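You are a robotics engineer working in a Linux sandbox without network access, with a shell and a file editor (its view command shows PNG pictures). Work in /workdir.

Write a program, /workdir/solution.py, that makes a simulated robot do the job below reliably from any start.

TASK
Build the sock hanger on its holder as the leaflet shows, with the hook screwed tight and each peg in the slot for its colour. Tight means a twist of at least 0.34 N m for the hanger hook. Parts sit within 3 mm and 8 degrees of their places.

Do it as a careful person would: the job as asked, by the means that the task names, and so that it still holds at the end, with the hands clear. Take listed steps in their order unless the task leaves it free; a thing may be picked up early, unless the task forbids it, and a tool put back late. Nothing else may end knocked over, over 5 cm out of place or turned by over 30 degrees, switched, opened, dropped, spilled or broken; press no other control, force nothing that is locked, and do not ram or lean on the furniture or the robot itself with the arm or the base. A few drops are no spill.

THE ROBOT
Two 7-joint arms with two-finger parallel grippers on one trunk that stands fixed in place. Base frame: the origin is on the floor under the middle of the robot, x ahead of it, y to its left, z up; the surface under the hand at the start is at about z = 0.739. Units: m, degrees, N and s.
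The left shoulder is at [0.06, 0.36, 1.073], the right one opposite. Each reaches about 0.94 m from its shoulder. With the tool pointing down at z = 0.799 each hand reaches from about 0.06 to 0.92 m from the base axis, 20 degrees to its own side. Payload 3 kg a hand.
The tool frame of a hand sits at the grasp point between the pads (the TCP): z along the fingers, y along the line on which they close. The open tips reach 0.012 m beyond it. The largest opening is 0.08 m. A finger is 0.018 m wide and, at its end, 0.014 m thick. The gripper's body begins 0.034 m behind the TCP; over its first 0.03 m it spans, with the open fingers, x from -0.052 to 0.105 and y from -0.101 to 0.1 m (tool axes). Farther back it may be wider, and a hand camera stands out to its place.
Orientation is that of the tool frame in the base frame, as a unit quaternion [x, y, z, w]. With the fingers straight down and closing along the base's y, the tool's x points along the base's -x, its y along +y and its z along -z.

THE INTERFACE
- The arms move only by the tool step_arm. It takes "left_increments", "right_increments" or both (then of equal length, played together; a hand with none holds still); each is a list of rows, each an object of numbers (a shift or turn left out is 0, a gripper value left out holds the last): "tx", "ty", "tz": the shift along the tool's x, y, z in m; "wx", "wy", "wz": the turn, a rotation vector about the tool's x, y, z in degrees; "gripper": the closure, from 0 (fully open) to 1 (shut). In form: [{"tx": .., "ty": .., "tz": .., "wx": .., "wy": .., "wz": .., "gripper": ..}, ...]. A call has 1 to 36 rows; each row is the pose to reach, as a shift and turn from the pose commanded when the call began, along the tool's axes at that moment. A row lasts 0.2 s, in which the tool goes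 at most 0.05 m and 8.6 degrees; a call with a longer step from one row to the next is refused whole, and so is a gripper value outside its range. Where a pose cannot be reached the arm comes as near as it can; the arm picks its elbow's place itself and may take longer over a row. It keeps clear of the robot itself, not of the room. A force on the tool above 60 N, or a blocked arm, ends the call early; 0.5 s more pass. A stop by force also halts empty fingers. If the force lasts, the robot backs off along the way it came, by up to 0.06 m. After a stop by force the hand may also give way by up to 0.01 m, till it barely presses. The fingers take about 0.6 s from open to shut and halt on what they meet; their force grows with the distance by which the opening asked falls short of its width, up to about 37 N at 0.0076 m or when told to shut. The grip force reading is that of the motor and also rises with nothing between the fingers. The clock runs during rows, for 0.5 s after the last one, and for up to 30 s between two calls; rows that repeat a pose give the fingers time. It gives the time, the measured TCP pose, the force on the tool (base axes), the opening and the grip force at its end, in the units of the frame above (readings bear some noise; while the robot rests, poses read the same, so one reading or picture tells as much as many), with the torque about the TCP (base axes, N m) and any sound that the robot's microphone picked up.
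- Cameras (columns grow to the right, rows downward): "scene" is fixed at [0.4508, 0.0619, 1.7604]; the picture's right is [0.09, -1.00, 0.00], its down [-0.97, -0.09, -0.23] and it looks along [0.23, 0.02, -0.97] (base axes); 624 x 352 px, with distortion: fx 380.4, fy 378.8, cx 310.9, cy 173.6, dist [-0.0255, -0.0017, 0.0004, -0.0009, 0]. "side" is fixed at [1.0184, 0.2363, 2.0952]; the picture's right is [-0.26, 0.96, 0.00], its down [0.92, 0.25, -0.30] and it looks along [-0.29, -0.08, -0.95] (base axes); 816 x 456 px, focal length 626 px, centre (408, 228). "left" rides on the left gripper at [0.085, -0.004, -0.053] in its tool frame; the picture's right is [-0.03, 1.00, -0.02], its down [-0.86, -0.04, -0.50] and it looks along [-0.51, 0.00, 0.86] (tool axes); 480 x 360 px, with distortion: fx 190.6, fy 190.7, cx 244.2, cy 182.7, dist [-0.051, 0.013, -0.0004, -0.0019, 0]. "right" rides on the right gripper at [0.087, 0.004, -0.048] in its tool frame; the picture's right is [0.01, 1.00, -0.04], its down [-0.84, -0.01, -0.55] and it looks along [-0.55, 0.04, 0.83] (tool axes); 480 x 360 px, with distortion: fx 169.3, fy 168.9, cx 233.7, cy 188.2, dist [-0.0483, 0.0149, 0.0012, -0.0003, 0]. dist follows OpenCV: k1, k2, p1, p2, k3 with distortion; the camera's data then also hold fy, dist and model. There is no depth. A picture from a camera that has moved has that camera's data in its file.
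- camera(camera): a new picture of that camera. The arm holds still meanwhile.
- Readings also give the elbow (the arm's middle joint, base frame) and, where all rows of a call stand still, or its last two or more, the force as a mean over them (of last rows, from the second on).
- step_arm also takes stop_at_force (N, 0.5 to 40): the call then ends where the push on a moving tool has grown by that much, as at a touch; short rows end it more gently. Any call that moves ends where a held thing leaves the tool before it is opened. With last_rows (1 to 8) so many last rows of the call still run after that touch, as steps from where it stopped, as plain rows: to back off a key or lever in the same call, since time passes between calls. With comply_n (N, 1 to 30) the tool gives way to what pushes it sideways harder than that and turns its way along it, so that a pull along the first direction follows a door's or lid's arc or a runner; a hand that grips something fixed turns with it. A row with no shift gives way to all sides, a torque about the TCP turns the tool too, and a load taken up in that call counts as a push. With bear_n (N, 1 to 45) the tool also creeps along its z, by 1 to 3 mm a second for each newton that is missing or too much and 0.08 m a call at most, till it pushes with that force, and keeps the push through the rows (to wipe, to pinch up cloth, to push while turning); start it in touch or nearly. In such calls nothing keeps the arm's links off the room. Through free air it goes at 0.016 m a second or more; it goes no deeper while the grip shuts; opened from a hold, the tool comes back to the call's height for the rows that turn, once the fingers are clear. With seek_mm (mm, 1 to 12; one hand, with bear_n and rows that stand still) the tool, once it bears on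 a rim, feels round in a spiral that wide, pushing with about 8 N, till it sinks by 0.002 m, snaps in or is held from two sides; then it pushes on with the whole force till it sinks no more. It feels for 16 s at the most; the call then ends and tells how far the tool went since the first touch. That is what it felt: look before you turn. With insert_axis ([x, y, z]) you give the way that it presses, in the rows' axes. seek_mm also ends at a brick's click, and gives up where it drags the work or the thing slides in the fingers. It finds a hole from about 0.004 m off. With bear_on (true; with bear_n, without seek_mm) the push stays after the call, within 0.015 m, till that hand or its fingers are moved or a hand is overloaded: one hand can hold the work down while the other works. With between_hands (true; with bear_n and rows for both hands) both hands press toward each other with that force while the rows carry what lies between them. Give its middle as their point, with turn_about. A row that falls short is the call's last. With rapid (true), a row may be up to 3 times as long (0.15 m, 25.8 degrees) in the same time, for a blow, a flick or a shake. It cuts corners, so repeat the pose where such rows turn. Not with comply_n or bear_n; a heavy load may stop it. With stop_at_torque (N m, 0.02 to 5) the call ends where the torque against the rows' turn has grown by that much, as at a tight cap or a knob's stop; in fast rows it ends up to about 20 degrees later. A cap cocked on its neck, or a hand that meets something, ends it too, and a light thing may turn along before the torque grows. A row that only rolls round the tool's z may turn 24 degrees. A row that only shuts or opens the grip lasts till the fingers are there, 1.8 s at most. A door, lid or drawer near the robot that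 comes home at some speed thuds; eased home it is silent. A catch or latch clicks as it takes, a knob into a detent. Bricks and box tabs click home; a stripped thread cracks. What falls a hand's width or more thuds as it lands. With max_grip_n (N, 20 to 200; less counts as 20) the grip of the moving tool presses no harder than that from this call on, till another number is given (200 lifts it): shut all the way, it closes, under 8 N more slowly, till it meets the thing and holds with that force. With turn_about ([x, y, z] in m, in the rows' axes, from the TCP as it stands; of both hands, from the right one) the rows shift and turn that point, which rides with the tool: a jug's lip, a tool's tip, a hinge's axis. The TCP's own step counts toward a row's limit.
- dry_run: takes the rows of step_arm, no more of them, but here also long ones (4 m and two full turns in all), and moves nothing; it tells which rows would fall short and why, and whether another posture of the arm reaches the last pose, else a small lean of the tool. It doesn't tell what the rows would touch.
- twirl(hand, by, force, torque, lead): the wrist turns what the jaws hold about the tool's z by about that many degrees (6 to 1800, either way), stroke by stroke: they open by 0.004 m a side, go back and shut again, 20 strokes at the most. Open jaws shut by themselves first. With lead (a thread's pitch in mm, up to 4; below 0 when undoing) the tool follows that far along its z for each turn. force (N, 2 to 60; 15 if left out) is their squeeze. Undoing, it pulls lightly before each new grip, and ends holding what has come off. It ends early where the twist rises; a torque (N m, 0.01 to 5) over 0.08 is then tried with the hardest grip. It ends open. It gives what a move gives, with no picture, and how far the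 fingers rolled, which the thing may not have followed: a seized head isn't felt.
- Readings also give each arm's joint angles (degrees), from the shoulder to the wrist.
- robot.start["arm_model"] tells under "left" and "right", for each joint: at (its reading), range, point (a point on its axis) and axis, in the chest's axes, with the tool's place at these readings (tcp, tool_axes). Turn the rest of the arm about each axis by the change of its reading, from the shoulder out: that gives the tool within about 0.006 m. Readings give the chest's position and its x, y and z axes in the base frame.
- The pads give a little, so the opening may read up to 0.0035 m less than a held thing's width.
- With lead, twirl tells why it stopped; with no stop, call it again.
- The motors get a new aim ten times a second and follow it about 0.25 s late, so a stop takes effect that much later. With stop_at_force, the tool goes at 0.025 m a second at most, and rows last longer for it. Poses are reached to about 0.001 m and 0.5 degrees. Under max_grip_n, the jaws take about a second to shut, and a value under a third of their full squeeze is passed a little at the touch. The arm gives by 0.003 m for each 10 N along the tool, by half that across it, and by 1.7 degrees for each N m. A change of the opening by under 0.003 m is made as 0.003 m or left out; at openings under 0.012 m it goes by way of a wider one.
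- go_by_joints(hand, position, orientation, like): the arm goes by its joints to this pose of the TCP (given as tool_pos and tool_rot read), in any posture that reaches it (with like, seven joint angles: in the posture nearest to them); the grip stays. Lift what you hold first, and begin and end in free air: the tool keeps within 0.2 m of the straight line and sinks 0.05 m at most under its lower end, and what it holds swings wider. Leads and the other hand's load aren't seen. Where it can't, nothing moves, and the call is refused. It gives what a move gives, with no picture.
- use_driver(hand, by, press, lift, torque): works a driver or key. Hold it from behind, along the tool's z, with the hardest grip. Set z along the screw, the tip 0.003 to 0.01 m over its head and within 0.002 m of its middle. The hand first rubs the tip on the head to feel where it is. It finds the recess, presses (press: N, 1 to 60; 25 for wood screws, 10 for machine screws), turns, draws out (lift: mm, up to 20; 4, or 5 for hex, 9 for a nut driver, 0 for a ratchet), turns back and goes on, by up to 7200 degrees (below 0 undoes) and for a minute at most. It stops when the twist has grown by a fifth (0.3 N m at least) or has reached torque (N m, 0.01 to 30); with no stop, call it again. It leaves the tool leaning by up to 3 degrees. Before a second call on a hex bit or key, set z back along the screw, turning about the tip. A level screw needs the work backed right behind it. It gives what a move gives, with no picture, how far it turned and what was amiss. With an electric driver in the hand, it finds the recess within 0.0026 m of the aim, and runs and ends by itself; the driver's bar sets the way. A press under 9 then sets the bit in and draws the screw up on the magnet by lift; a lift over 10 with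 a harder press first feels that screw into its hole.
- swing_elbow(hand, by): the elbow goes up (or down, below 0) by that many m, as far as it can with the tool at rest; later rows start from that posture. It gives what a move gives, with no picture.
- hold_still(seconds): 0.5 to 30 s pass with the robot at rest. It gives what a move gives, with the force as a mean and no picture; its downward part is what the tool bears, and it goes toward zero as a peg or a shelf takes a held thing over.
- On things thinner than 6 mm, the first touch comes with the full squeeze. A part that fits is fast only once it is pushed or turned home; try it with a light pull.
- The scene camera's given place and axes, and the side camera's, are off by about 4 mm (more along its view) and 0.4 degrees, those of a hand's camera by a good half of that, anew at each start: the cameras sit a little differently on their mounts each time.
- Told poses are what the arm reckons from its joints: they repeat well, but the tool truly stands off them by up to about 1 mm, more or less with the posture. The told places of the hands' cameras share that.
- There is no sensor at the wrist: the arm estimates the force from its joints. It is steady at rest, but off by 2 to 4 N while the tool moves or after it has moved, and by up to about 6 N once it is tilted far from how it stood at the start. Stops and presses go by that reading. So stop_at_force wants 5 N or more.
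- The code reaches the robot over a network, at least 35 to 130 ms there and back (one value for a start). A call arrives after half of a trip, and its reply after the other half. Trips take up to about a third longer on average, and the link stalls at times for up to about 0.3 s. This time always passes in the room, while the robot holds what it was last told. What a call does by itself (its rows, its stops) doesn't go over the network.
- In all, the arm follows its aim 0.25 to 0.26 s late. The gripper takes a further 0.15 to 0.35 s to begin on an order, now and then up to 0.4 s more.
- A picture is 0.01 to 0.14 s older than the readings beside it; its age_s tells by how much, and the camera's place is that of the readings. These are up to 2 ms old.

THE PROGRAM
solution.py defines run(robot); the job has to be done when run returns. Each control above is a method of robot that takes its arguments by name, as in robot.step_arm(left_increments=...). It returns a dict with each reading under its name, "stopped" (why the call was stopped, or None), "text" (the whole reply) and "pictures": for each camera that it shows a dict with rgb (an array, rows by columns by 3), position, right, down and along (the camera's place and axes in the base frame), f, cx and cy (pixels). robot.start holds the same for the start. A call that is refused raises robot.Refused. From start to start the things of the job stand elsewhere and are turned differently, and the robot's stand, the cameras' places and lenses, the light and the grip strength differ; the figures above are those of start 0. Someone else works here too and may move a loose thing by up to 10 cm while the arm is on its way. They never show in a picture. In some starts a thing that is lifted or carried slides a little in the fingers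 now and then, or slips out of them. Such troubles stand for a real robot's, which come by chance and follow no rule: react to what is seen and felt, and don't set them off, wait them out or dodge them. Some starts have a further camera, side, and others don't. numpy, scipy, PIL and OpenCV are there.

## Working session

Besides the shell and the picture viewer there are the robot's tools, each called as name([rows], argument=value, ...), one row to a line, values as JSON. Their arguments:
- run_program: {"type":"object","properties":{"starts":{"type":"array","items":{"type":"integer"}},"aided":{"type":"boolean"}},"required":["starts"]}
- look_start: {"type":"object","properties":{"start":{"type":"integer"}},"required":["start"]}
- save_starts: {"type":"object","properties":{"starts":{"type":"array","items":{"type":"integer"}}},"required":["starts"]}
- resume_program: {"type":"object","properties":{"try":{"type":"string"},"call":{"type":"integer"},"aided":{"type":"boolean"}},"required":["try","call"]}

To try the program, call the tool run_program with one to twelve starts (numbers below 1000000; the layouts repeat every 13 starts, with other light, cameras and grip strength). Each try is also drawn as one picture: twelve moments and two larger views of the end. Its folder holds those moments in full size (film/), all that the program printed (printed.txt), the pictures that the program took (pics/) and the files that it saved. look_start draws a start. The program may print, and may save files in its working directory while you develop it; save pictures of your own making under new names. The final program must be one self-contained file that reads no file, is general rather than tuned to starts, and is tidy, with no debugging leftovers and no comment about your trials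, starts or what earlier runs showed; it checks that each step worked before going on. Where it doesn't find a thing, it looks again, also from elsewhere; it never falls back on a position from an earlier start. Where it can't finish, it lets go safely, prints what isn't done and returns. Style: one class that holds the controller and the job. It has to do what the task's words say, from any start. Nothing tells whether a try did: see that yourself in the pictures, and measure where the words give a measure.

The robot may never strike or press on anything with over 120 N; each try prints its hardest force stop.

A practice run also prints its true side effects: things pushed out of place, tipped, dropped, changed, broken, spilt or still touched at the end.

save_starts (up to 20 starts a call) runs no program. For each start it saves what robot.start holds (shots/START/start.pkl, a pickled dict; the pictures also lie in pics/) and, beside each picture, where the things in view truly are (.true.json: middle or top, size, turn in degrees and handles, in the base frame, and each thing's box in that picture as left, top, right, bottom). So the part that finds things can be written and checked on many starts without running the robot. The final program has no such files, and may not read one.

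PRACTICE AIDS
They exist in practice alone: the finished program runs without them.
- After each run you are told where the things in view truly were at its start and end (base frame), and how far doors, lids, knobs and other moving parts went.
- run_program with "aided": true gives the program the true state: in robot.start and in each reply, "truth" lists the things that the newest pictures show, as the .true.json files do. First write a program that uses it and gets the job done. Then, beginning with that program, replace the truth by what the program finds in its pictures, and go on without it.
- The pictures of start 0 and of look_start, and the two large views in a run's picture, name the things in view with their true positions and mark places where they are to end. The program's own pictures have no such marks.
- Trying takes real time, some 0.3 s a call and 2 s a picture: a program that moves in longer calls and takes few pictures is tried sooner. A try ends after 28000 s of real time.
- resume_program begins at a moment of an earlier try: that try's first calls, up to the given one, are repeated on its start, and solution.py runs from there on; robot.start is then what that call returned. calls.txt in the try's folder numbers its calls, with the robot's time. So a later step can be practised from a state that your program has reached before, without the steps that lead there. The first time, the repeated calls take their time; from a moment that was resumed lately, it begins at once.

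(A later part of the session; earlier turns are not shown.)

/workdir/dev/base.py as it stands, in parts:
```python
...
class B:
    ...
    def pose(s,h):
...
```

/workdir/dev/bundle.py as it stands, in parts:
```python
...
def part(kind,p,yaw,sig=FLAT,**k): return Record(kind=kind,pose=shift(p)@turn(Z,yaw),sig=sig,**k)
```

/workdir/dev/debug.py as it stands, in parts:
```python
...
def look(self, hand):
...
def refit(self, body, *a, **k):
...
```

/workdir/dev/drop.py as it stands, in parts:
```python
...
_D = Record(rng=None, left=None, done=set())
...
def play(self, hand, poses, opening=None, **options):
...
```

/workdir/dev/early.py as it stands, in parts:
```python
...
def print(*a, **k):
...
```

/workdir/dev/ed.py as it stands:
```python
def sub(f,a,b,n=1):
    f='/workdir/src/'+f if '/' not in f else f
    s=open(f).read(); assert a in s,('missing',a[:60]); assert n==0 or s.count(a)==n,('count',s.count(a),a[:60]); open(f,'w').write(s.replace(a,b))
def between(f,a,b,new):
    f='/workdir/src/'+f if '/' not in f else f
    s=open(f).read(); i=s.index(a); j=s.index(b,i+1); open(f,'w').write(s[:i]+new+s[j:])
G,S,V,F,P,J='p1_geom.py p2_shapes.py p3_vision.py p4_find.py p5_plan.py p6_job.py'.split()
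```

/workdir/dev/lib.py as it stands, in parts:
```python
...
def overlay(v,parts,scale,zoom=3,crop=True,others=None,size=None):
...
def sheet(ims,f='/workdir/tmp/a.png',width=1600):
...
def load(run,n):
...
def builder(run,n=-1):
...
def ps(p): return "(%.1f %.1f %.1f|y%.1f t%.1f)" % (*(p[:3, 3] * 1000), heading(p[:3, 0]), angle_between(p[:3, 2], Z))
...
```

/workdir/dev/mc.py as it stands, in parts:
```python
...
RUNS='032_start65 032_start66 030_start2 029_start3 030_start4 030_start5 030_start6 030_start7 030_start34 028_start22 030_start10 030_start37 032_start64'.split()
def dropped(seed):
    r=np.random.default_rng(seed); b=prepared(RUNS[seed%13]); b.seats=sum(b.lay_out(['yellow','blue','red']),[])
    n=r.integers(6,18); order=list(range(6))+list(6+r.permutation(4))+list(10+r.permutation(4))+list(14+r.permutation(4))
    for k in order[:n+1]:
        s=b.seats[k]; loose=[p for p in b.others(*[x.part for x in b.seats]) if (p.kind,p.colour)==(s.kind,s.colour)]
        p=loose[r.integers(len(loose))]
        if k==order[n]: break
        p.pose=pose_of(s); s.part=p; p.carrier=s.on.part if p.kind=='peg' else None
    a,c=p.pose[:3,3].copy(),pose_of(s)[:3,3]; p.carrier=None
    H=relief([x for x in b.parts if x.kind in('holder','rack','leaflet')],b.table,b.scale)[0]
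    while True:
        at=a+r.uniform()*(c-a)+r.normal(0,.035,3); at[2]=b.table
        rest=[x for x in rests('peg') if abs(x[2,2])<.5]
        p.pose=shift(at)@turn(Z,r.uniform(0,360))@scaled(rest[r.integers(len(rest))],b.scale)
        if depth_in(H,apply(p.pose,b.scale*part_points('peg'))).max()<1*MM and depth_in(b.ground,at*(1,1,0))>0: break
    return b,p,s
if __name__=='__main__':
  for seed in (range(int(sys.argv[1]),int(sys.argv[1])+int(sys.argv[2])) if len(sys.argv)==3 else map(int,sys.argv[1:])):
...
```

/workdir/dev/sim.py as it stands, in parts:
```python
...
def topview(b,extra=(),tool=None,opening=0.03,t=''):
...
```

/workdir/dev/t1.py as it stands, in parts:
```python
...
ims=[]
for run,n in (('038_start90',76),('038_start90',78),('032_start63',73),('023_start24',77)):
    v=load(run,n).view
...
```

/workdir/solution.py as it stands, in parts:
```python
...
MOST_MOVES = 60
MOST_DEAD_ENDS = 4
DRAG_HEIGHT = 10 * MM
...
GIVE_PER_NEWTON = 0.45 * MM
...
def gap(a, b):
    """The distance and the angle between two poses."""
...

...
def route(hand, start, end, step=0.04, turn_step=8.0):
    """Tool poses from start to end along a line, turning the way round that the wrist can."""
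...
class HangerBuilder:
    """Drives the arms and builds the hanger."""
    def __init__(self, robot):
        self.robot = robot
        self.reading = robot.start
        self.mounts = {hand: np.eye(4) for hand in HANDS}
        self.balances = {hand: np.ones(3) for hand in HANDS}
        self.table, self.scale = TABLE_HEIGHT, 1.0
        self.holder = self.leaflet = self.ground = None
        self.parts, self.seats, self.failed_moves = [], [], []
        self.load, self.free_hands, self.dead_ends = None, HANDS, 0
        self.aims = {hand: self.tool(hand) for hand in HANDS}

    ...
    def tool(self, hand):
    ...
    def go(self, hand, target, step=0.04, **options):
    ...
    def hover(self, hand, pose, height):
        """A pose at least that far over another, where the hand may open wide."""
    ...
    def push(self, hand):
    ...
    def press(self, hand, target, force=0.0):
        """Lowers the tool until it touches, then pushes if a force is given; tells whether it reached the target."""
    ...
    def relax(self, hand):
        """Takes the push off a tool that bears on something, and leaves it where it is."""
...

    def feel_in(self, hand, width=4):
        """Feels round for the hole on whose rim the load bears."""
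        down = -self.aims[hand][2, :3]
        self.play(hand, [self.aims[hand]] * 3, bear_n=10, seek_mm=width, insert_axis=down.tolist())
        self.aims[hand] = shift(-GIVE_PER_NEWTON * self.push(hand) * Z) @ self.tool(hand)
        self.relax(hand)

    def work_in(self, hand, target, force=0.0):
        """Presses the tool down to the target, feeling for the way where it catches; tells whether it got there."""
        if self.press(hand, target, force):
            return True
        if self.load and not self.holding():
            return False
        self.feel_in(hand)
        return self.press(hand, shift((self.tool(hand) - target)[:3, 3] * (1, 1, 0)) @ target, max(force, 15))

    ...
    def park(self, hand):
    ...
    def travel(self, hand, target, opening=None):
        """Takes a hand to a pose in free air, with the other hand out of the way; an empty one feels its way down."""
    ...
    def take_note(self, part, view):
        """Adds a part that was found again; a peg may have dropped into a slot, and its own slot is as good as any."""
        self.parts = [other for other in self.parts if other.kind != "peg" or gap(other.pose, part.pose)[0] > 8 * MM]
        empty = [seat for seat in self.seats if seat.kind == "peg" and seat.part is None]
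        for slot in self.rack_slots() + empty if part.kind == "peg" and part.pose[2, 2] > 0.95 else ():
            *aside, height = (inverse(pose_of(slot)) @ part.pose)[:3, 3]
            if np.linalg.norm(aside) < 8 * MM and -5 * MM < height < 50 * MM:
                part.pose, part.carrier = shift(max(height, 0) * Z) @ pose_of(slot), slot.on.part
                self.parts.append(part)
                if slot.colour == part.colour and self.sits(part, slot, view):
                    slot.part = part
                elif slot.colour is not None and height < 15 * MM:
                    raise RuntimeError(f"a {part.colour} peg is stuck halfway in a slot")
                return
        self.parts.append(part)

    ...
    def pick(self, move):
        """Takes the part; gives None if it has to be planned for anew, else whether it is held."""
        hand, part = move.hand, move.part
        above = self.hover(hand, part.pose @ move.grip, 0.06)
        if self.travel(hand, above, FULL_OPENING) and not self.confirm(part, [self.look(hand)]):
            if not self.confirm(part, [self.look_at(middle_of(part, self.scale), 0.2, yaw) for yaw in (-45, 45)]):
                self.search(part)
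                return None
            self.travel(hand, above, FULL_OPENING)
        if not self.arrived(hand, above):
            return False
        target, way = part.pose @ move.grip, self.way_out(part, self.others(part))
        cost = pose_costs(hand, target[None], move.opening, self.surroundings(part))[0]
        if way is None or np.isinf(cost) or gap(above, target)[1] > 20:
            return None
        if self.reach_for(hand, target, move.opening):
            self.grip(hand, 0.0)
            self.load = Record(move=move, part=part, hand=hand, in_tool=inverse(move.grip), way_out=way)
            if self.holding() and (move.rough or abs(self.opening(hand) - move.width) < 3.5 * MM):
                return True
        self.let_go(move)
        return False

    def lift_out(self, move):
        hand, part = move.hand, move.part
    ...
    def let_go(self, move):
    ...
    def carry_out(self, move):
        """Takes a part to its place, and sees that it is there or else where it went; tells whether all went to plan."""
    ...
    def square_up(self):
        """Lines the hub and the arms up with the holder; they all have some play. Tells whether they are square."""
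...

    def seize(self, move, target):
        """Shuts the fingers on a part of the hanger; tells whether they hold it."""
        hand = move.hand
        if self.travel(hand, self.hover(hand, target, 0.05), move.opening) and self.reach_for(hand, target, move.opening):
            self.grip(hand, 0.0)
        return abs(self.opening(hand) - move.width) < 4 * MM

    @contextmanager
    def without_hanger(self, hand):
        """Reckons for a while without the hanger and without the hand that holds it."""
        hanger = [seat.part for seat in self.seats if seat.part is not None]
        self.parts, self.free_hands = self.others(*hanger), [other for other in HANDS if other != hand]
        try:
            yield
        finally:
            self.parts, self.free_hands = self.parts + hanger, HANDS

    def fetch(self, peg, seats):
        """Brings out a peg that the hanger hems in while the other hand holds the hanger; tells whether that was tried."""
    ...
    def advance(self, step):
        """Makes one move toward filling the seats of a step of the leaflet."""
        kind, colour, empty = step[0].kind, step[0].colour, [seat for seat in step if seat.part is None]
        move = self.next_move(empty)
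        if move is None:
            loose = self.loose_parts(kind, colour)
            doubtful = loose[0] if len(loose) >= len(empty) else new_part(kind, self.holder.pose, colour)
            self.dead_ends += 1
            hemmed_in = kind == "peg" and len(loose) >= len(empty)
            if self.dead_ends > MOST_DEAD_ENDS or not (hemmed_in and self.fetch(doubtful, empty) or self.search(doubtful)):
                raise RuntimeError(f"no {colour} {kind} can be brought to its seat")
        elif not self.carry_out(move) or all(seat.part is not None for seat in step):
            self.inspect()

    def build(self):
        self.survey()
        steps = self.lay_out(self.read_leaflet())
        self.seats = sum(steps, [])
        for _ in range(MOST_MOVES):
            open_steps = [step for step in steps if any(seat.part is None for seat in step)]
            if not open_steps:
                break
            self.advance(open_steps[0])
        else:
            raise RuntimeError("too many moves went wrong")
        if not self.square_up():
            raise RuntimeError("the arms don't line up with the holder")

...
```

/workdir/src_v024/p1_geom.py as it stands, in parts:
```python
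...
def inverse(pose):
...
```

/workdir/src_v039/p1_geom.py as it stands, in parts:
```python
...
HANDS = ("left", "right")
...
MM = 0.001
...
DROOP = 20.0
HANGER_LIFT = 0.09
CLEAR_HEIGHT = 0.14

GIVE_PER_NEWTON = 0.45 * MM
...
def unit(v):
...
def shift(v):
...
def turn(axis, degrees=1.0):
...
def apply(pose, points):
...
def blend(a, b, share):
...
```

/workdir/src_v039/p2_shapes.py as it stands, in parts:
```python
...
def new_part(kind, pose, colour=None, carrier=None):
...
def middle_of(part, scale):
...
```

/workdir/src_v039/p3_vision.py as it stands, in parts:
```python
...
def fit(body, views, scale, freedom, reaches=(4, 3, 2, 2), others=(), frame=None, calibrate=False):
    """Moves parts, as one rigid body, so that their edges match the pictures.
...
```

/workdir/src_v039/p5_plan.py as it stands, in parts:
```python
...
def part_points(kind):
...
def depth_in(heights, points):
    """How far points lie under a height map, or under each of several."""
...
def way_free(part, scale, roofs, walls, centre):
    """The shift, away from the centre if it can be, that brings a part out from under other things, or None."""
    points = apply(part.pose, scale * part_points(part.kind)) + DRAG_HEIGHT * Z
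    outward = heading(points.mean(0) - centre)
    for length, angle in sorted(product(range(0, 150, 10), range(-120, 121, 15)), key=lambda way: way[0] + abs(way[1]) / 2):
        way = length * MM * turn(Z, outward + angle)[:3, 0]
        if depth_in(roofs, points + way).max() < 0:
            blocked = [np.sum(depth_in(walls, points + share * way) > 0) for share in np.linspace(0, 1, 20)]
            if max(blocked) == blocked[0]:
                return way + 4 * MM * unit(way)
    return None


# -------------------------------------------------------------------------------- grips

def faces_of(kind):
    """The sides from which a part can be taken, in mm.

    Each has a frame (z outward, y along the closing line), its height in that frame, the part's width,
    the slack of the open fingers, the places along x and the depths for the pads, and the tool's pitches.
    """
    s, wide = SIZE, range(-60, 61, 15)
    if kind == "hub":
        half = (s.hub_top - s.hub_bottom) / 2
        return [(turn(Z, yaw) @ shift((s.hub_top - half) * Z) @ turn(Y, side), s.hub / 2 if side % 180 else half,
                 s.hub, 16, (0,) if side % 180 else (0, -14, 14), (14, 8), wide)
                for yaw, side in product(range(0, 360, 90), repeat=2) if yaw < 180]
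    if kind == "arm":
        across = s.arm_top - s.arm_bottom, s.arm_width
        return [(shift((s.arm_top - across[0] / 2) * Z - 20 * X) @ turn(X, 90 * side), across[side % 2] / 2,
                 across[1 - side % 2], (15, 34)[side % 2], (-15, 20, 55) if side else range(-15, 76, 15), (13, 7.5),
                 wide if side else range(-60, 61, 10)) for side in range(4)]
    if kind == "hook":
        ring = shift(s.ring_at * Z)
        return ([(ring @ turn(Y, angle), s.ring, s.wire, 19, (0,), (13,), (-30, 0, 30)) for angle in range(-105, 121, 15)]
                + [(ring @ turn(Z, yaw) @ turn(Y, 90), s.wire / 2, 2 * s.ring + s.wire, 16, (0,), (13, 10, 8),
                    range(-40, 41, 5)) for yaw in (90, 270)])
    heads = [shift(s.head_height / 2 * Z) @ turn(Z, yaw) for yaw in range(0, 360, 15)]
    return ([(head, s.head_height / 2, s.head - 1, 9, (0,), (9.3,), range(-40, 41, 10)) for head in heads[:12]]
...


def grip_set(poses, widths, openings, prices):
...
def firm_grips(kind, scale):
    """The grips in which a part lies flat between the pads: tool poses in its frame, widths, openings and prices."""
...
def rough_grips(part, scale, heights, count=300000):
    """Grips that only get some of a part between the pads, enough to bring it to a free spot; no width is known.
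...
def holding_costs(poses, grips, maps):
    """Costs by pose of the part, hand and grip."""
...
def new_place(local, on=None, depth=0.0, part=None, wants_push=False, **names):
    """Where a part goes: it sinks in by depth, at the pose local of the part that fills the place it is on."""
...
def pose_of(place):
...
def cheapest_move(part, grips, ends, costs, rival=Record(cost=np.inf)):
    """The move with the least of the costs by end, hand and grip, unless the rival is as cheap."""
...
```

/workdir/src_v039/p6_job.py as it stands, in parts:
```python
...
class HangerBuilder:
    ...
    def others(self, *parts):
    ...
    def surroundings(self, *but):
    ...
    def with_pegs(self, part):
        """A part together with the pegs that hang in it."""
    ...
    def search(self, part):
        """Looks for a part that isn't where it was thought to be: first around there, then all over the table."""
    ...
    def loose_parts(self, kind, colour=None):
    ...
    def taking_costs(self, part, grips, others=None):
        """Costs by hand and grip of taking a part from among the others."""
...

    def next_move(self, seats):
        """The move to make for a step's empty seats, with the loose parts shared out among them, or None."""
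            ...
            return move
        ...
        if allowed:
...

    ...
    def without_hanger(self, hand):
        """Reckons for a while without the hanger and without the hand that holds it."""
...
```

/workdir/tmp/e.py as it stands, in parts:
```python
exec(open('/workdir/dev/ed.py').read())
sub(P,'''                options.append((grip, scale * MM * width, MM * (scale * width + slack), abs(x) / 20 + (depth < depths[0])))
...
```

```bash
cd /workdir && python - <<'E'
exec(open('/workdir/dev/ed.py').read())
sub(P,'''            if max(blocked) == blocked[0]:
                return way + 4 * MM * unit(way)
    return None
''','''            if max(blocked) == blocked[0]:
                return way + 4 * MM * unit(way)
    return None


def ways_off(rack, point, scale, walls, ground):
    """Shifts that slide a rack over the table to leave more room at a point, each with its gain, the best first."""
    def room(way):
        return min(np.linalg.norm(rim + way - point, axis=1).min(), ROOM_TO_REACH)

    rim, ways = apply(rack.pose, scale * part_points("rack") * (1, 1, 0) + 2 * MM * Z), []
    core = (rim + rack.pose[:3, 3]) / 2 * (1, 1, 0)
    for angle in range(0, 360, 10):
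        for way in np.outer(np.arange(0.01, 0.25, 0.01), turn(Z, angle)[:3, 0]):
            more_blocked = np.sum(depth_in(walls, rim + way) > 0) - np.sum(depth_in(walls, rim) > 0)
            if more_blocked > 1 or not depth_in(ground, core + way).all():
                break
            ways.append((room(way) - room(0 * way) - np.linalg.norm(way) / 10, way))
    return sorted((entry for entry in ways if entry[0] > 0.01), key=lambda entry: -entry[0])
''')
sub(P,'''    heads = [shift(s.head_height / 2 * Z)''','''    if kind == "rack":
        return [(turn(Z, yaw), s.rack_top, 70, 0, (0,), (0,), range(-30, 31, 15)) for yaw in (-30, 30)]
    heads = [shift(s.head_height / 2 * Z)''')
sub(G,'HANGER_LIFT = 0.09\n','HANGER_LIFT = 0.09\nROOM_TO_REACH = 0.15\n')
sub(J,'''    def next_move(self, seats):''','''    def plan_slide(self, rack, goal):
        """The move that slides a rack to a pose under the tips of the open fingers."""
        grips = firm_grips("rack", self.scale)
        poses = [blend(rack.pose, goal, share) for share in np.linspace(0, 1, 6)]
        costs = holding_costs(poses, grips, self.surroundings(*self.with_pegs(rack))).max(0)
        return cheapest_move(rack, grips, [(new_place(goal), np.eye(4))], costs[None])

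    def clearing_slide(self, part):
        """The slide that gains the most room between a rack and a part that lies near it, or None."""
        options = [(gain, rack, way) for rack in self.loose_parts("rack") for gain, way in ways_off(
            rack, middle_of(part, self.scale), self.scale, self.surroundings(*self.with_pegs(rack))[2], self.ground)]
        for _, rack, way in sorted(options, key=lambda option: -option[0]):
            move = self.plan_slide(rack, shift(way) @ rack.pose)
            if np.isfinite(move.cost):
                return move
        return None

    def next_move(self, seats):''')
E
grep -n "def blend" -A8 src/p1_geom.py; grep -n "def box_edges" -A16 src/p2_shapes.py
cat > dev/mc4.py <<'E'
"""mc4.py FIRST COUNT: dropped peg, racks slid, hanger lifted"""
from mc import *
import mc
src=open('/workdir/dev/mc.py').read(); exec(src[src.index('def dropped'):src.index("if __name__")].replace('r.uniform()*(c-a)+r.normal(0,.035,3)','r.uniform(0,.7)*(c-a)+r.normal(0,.05,3)'))
def cost(b,p):
    g=rough_grips(p,b.scale,b.surroundings(p)[0]); g=grip_set(*(v[:200] for v in vars(g).values())); return b.taking_costs(p,g).min(initial=np.inf)
def real(k):
    b=builder(*[('038_start90',79),('032_start63',75)][k]); peg=[p for p in b.loose_parts('peg') if p.carrier is None][0]; return b,peg,None
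res=[]
for seed in range(int(sys.argv[1]),int(sys.argv[1])+int(sys.argv[2])):
    b,p,s=dropped(seed) if seed>=0 else real(seed); b.free_hands=HANDS; out=[]; ims=[topview(b,t=str(seed))]; t=time.time()
    with b.without_hanger('none'): only_lift=np.isfinite(cost(b,p))
    n=0
    while np.isinf(c:=cost(b,p)) and n<4 and (m:=b.clearing_slide(p)):
        D=pose_of(m.place)@inverse(m.part.pose); n+=1
        for q in b.with_pegs(m.part): q.pose=D@q.pose
    how='s%d'%n
    if np.isinf(c):
        with b.without_hanger('none'): c=cost(b,p)
        how+='L' if np.isfinite(c) else 'X'
    ims.append(topview(b,t=how)); res.append((seed,how,only_lift,ims)); print('%d:%s%s'%(seed,how,'+'*int(only_lift)),end=' ',flush=True)
    pickle.dump(res,open('/workdir/tmp/mc4_%s.pkl'%sys.argv[1],'wb'))
E
cd dev; export OMP_NUM_THREADS=1; timeout 560 python mc4.py -2 42 > ../tmp/o1 2>&1 & timeout 560 python mc4.py 40 40 > ../tmp/o2 2>&1; wait; cat ../tmp/o1 ../tmp/o2
```

```text
122:def blend(a, b, share):
123-    step = inverse(a) @ b
124-    return a @ shift(share * step[:3, 3]) @ turn(rotation_of(step), share)
125-
126-
127-def angle_between(a, b):
128-    return np.degrees(np.arccos(np.clip(unit(a) @ unit(b), -1, 1)))
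129-
130-
17:def box_edges(low, high, bevel=0.0, corner=0.0, spacing=3.0):
18-    bounds, axes, rows = np.array([low, high], float), np.eye(3), []
19-    extent = bounds[1] - bounds[0]
20-    for k, side_a, side_b in product(range(3), (0, 1), (0, 1)):
21-        a, b = (k + 1) % 3, (k + 2) % 3
22-        start = bounds[0, k] * axes[k] + bounds[side_a, a] * axes[a] + bounds[side_b, b] * axes[b]
23-        normals = (2 * side_a - 1) * axes[a], (2 * side_b - 1) * axes[b]
24-        rows += straight_edge(start, start + extent[k] * axes[k], normals, extent[[b, a]],
25-                              corner if k == 2 else bevel, 2.0 + round(corner) / 2, spacing)
26-    return rows
27-
28-
29-def hole_edges(centre, length, width, depth, facing=1):
30-    rows = []
31-    for (across, along, a, b), side in product(((X, Y, length, width), (Y, X, width, length)), (-1, 1)):
32-        middle = np.array(centre, float) + side * across * a / 2
33-        rows += straight_edge(middle - along * b / 2, middle + along * b / 2,
-2:s1 -1:s1+ 0:s2 1:s2 2:s1 3:s1+ 4:s0L+ 5:s2 6:s1 7:s1+ 8:s2L 9:s1 10:s1 11:s2+ 12:s1+ 13:s1X 14:s2 15:s1+ 16:s0+ 17:s1X 18:s2 19:s2L+ 20:s0+ 21:s1 22:s1X 23:s0+ 24:s1+ 25:s0+ 26:s0L+ 27:s0+ 28:s1+ 29:s0+ 30:s1+ 31:s2 32:s1 33:s1 34:s2L 35:s1 36:s1L+ 37:s1 38:s1 39:s2 40:s2 41:s0+ 42:s0+ 43:s1 44:s2 45:s1 46:s2L 47:s2L+ 48:s2+ 49:s1+ 50:s1 51:s0+ 52:s1 53:s2 54:s0+ 55:s0+ 56:s0+ 57:s1 58:s1 59:s2L+ 60:s0L+ 61:s1 62:s1 63:s1+ 64:s0+ 65:s2L 66:s2L 67:s0+ 68:s1 69:s1+ 70:s1L+ 71:s2L+ 72:s2L+ 73:s2 74:s2L+ 75:s1+ 76:s1 77:s2 78:s1X 79:s0+ 
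```

```bash
cd /workdir/dev; rm -f ../tmp/a.png; cat > t1.py <<'E'
from lib import *
R=pickle.load(open('../tmp/mc4_-2.pkl','rb'))+pickle.load(open('../tmp/mc4_40.pkl','rb'))
sheet([i for r in R if r[0] in (-2,-1,0,1,8,13,17,22,78,19,34,46) for i in r[3]])
E
python t1.py
```

```text
(no output)
```

View /workdir/tmp/a.png

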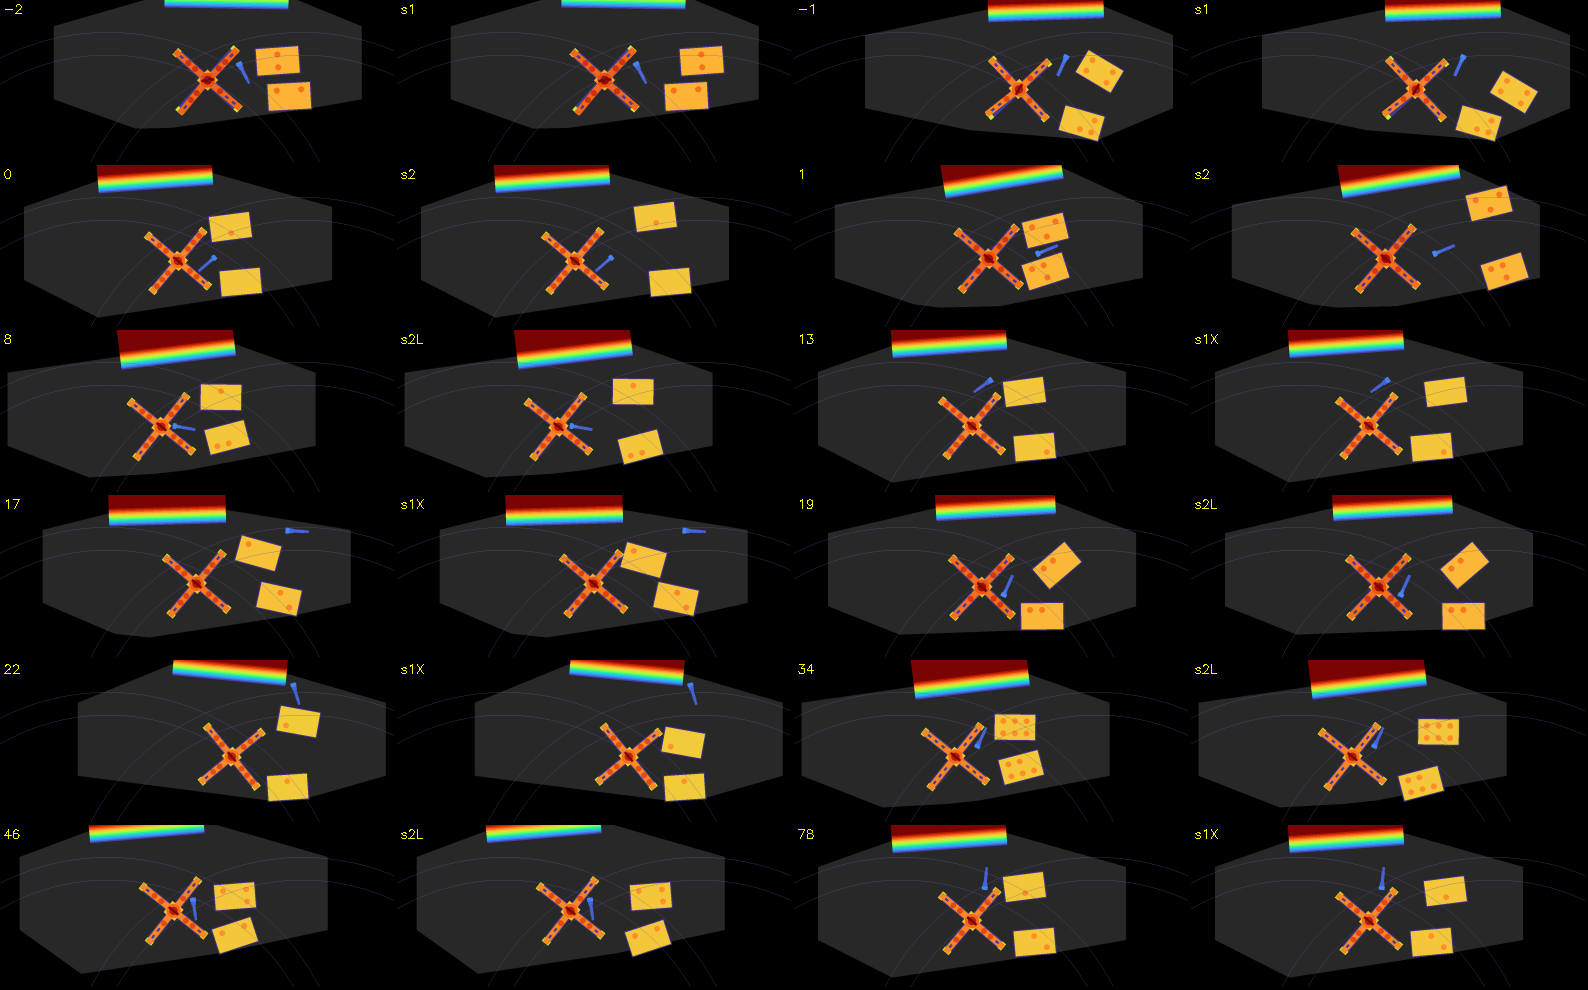

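```bash
cd /workdir && python - <<'E'
import glob,re
import numpy as np
H=[]
for f in sorted(glob.glob('runs/03[0-9]_*/log.txt')):
    L=open(f).read().split('\n')
    for n,l in enumerate(L):
        if l.strip().startswith('insert_peg') and 'final=station' not in l:
            m=re.search(r'end\(\S+ \S+ ([\d.]+)\|',l); zt=float(re.findall(r'\(\S+ \S+ ([\d.]+)\|',l)[-1])
            k=n+1
            while not L[k].strip().startswith(('bear_down','=insert_peg')): k+=1
            if not L[k].strip().startswith('bear_down'): continue
            z=lambda s: float(re.search(r'\[\s*\S+\s+\S+\s+([\d.]+)\s*\] F',s)[1])
            zb=float(re.search(r'\(\S+ \S+ ([\d.]+)\|',L[k])[1])
            e=k+1
            while L[e].strip().startswith('#'): e+=1
            arm=[x for x in L[n-6:n] if 'refit arm' in x]
            za=float(re.search(r'\(\S+ \S+ ([\d.]+)\|',arm[-1])[1])+22.55
            way=float(m[1])-za
            H.append((z(L[k-1])-zt+way, (z(L[e-1]) if e>k+1 else z(L[k-1]))-zt+way,way,f[5:17],n))
h=np.array([x[:3] for x in H]); print(len(h),np.histogram(h[:,0],np.arange(-5,75,5)))
for x in H:
    if x[0]>33 or x[1]>x[2]+8: print(np.round(x[:3]),x[3:])
E
cd dev; rm -f ../tmp/a.png; cat > t1.py <<'E'
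from lib import *
b=builder('039_start107',103); peg=[p for p in b.loose_parts('peg') if p.carrier is None][0]
V=[load('039_start107',n).view for n in (100,101,102)]
true=new_part('peg',shift(peg.pose[:3,3])@turn(Z,59))
sheet([overlay(v,[p],b.scale,5,others=b.others(peg)) for p in (peg,true) for v in V])
for p in (peg,true):
    r=fit([p],V,b.scale,(2,2,2,0,0,3),(4,3,2,2),b.others(peg)); print(r,ps(p.pose))
E
python t1.py; grep -n "def best_match" -A32 ../src/p4_find.py; grep -n "def peg_model" -A16 ../src/p2_shapes.py; sed -n 70,82p ../src/p1_geom.py
```

```text
namespace(share=np.float64(0.8117647058823529), count=np.int64(207), scale=np.float64(1.0294059042858108)) (799.4 -46.0 804.3|y127.1 t0.0)
namespace(share=np.float64(0.8072289156626506), count=np.int64(201), scale=np.float64(1.0294059042858108)) (799.3 -46.1 804.4|y58.1 t0.0)
181:def best_match(candidates, views, matches, table, scale, known, tumbled=False):
182-    """Fits each of the guessed parts to the pictures, and gives the one that explains them best."""
183-    heights = relief(known, table, scale)[1]
184-    for part in candidates:
185-        lean = 8 if tumbled or part.kind == "hook" else 0
186-        fit([part], views, scale, (10, 10, 5 if tumbled else 0.3, lean, lean, 10), (5, 4, 3), known)
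187-        result = fit([part], views, scale, (3, 3, 1, lean, lean, 5), (3, 2, 2), known)
188-        score, area = silhouette_score(part, views, matches, scale)
189-        part.share = result.share * (result.count > 30 and lowest_of(part, scale) > table - 5 * MM)
190-        part.cover = score / area
191-        floats = depth_in(heights, apply(part.pose, scale * part_points(part.kind))).max() < -5 * MM
192-        likelihood = 0.4 if floats else 1.2 if is_upright(part) else 1
193-        part.merit = max(score, 0) * part.share * (result.count if tumbled else part.share) * likelihood
194-    return max(candidates, key=lambda part: part.merit)
195-
196-
197-def identify(kinds, views, matches, place, table, scale, known):
198-    """The part that best explains the patch at a place, or None."""
199-    best = best_match([new_part(kind, pose) for kind in kinds for view, match in zip(views[:2], matches)
200-                       for pose in guesses(kind, view, match, place, table, scale, 6)], views, matches, table, scale, known)
201-    best = best_match([new_part(best.kind, pose) for pose in look_alikes(best)], views, matches, table, scale, known)
202-    if best.share < 0.55 or best.cover < 0.3:
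203-        return None
204-    if is_upright(best):
205-        best.pose = levelled(shift((table - best.pose[2, 3]) * Z) @ best.pose)
206-    return best
207-
208-
209-def find_loose(kinds, colour, views, table, scale, known):
210-    """Looks for loose parts of one colour, at most one for each entry of kinds."""
211-    kinds, found, tried = list(kinds), [], []
212-    while kinds:
213-        matches = {id(view): evidence(view, colour, table, scale, known + found) for view in views}
108:def peg_model(s):
109-    """The origin is under the head; the flat body hangs below, wide along x."""
110-    edges = cylinder_edges(s.head, 0, s.head_height)
111-    profile = np.array([(s.neck_width, s.neck_thickness, 0), (s.neck_width, s.neck_thickness, s.neck),
112-                        (s.legs_width, s.legs_thickness, s.legs), (s.jaws_width, s.legs_thickness, s.jaws),
113-                        (s.peg_tip, s.legs_thickness, s.peg_length)])
114-    for a, b in product((-1, 1), repeat=2):
115-        corners = profile * (a / 2, b / 2, -1)
116-        for start, end in zip(corners, corners[1:]):
117-            edges += straight_edge(start, end, (a * X, b * Y), (0, 0), trim=1.0)
118-    boxes = [block(width, thickness, -depth, 0) for width, thickness, depth in profile[1:]]
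119-    edges += [row for row in box_edges(*boxes[-1], spacing=2.0) if row[2] < 1 - s.peg_length]
120-    return edges, boxes, [(s.head / 2, 0, s.head_height)], []
121-
122-
123-def hook_model(s):
124-    """The origin is under the flange; the ring lies in the x-z plane and is closed at +x."""
    tenon=9.64, tenon_at=-64.73, arm_seat=17.15,
    slot_length=16.67, slot_width=10.81, slot_first=-22.82, slot_pitch=32.37,
    rack_length=148.7, rack_width=91.7, rack_top=78.5, rack_board=7.0,
    rack_pitch=43.75, rack_row=45.8,
    head=19.3, head_height=10.6, neck=10.0, neck_width=15.2, neck_thickness=9.6,
    legs=15.5, legs_width=13.3, legs_thickness=8.4, jaws=56.0, jaws_width=9.0, peg_length=72.0, peg_tip=6.2,
    flange=50.8, flange_top=4.4, boss=28.9, boss_top=21.5,
    wire=7.2, ring=18.75, ring_at=54.5, ring_from=-33.7, stem_top=29.4,
    sheet_width=405.0, sheet_height=330.0, sheet_lean=30.0,
)
MIDDLE = {"hub": (0, 0, 19), "arm": (0, 0, 16), "hook": (0, 0, 16), "peg": (0, 0, -18)}
SYMMETRY = {"hub": 4, "arm": 1, "hook": 1, "peg": 2, "holder": 4, "rack": 2}
SPINE = {"hub": [(0, 0, 6), (0, 0, 26), (0, 0, 46)], "arm": [(x, 0, 18) for x in range(-63, 64, 21)],Traceback (most recent call last):
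  File "<stdin>", line 17, in <module>
IndexError: list index out of range
```

View /workdir/tmp/a.png

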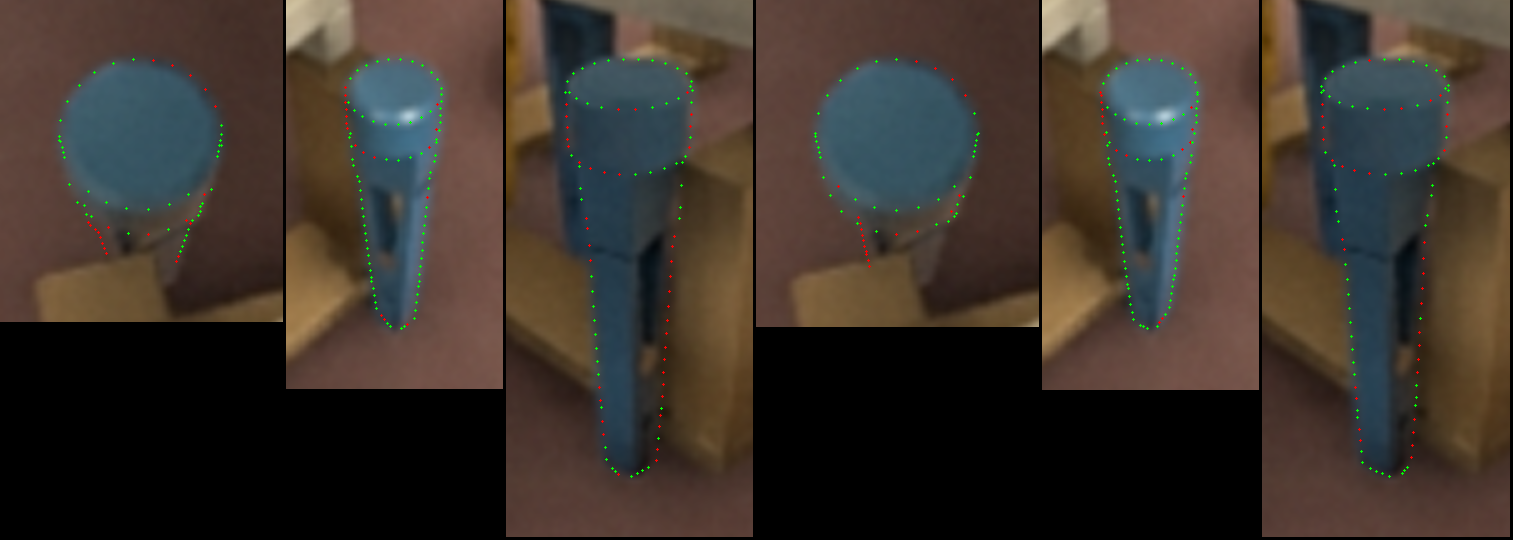

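```bash
cd /workdir && python - <<'E'
exec(open('/workdir/dev/ed.py').read())
sub(J,'''                elif slot.colour is not None and height < 15 * MM:''','''                elif slot.colour == part.colour or slot.colour is not None and height < 15 * MM:''')
between(J,'''    def feel_in(self''','''    def work_in(''','''    def rub(self, hand, poses=(), **options):
        """Bears down lightly while the tool runs through the poses or feels round for a hole."""
        down = -self.aims[hand][2, :3]
        self.play(hand, [self.aims[hand]] * 3 + list(poses), bear_n=10, insert_axis=down.tolist(), **options)
        self.aims[hand] = shift(-GIVE_PER_NEWTON * self.push(hand) * Z) @ self.tool(hand)
        self.relax(hand)

''')
sub(J,'self.feel_in(hand)','self.rub(hand, seek_mm=4)')
sub(J,'self.parts, self.seats, self.failed_moves = [], [], []','self.parts, self.seats, self.failed_moves, self.slid_racks = [], [], [], []')
sub(J,'''    @contextmanager
    def without_hanger''','''    def slide(self, move):
        """Slides a rack over the table; tells whether a picture shows it at the end of its way."""
        hand, rack, goal = move.hand, move.part, pose_of(move.place)
        target = rack.pose @ move.grip
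        if self.travel(hand, self.hover(hand, target, 0.04), move.opening) and self.press(hand, target):
            self.rub(hand, route(hand, self.aims[hand], goal @ inverse(rack.pose) @ self.aims[hand], 6 * MM))
        self.go(hand, shift(0.07 * Z) @ self.aims[hand], 0.015)
        guesses = [blend(rack.pose, goal, share) for share in np.linspace(0, 1, 30)]
        shown = self.refit(self.with_pegs(rack), [self.look(hand)], (3, 3, 0, 0, 0, 3), guesses)
        return shown and gap(rack.pose, goal)[0] < 0.015

    def return_racks(self):
        """Slides the racks back the ways they came, or nearly so where the hand has no room for all of the way."""
        while self.slid_racks:
            rack, home = self.slid_racks.pop()
            for short in (3 * MM, 0.01, 0.02, 0.03):
                move = self.plan_slide(rack, shift(short * unit((rack.pose - home)[:3, 3])) @ home)
                if np.isfinite(move.cost) and self.slide(move):
                    break
            else:
                print("A rack isn't back in its place.")

    def clear_way_to(self, part, seats):
        """Slides a rack away from a part that can't be taken, or else lifts the hanger; tells whether either was done."""
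        move = self.clearing_slide(part)
        if move is None:
            return part.kind == "peg" and self.fetch(part, seats)
        self.slid_racks.append((move.part, move.part.pose))
        return self.slide(move)

    @contextmanager
    def without_hanger''')
between(J,'''        if move is None:
            loose = self.loose_parts(kind, colour)''','''        elif not self.carry_out(move) or all''','''        if move is None:
            loose = sorted(self.loose_parts(kind, colour), key=lambda part: part.carrier is not None)
            missing = len(loose) < len(empty)
            doubtful = new_part(kind, self.holder.pose, colour) if missing else loose[0]
            self.dead_ends += 1
            go_on = self.dead_ends <= MOST_DEAD_ENDS
            if not (go_on and (not missing and self.clear_way_to(doubtful, empty) or self.search(doubtful))):
                raise RuntimeError(f"no {colour} {kind} can be brought to its seat")
''')
sub(J,'''        if not self.square_up():''','''        self.return_racks()
        if not self.square_up():''')
sub(J,'''                self.let_go(move)
        for hand in HANDS:
            self.park(hand)''','''                self.let_go(move)
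            self.return_racks()
        for hand in HANDS:
            self.park(hand)''')
sub(G,'MOST_DEAD_ENDS = 4','MOST_DEAD_ENDS = 6')
E
grep -n feel_in src/*.py dev/*.py dev/st | head
sed -i "s/(swing|push_home|feel_in|put_aside)/(swing|push_home|rub|put_aside|slide|fetch|put_back)/; s/(pick|deliver|insert|sits|confirm|screw|square_up|travel) False/(pick|deliver|insert|sits|confirm|screw|square_up|travel|slide|fetch) False/" dev/st
cat > dev/drop3.py <<'E'

# one forced peg drop on the way, like a slip
_lo3 = HangerBuilder.lift_out
_E = Record(n=None)
def lift_out(self, move):
    _lo3(self, move)
    if move.part.kind != "peg": return
    if _E.n is None: _E.n = int(_D.rng.integers(1, LATEST))
    _E.n -= 1
    if _E.n == 0: _D.left = int(_D.rng.integers(2, 7))
HangerBuilder.lift_out = lift_out
_adv = HangerBuilder.advance
def advance(self, step):
    if _E.n is not None and _E.n <= 0 and all(p.carrier is not None for p in self.loose_parts("peg")) and len([p for p in self.parts if p.kind == "peg"]) == 12 and not any(s.part for s in step): raise RuntimeError("early")
    _adv(self, step)
HangerBuilder.advance = advance
_print = print
def print(*a, **k):
    _print(*([x[:70] for x in a] if not k else a), **k)
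E
(cat src/p*.py dev/debug.py dev/drop.py dev/drop3.py; echo 'SEED=0; LATEST=7; DROP={}') > solution.py; python -c "import solution"
```

```text
dev/tl.py:18:            if k.startswith('feel_in'): ev+='f'
dev/st:16:        elif re.match(r'(swing|push_home|feel_in|put_aside)',l): out.append(l[:4])
```

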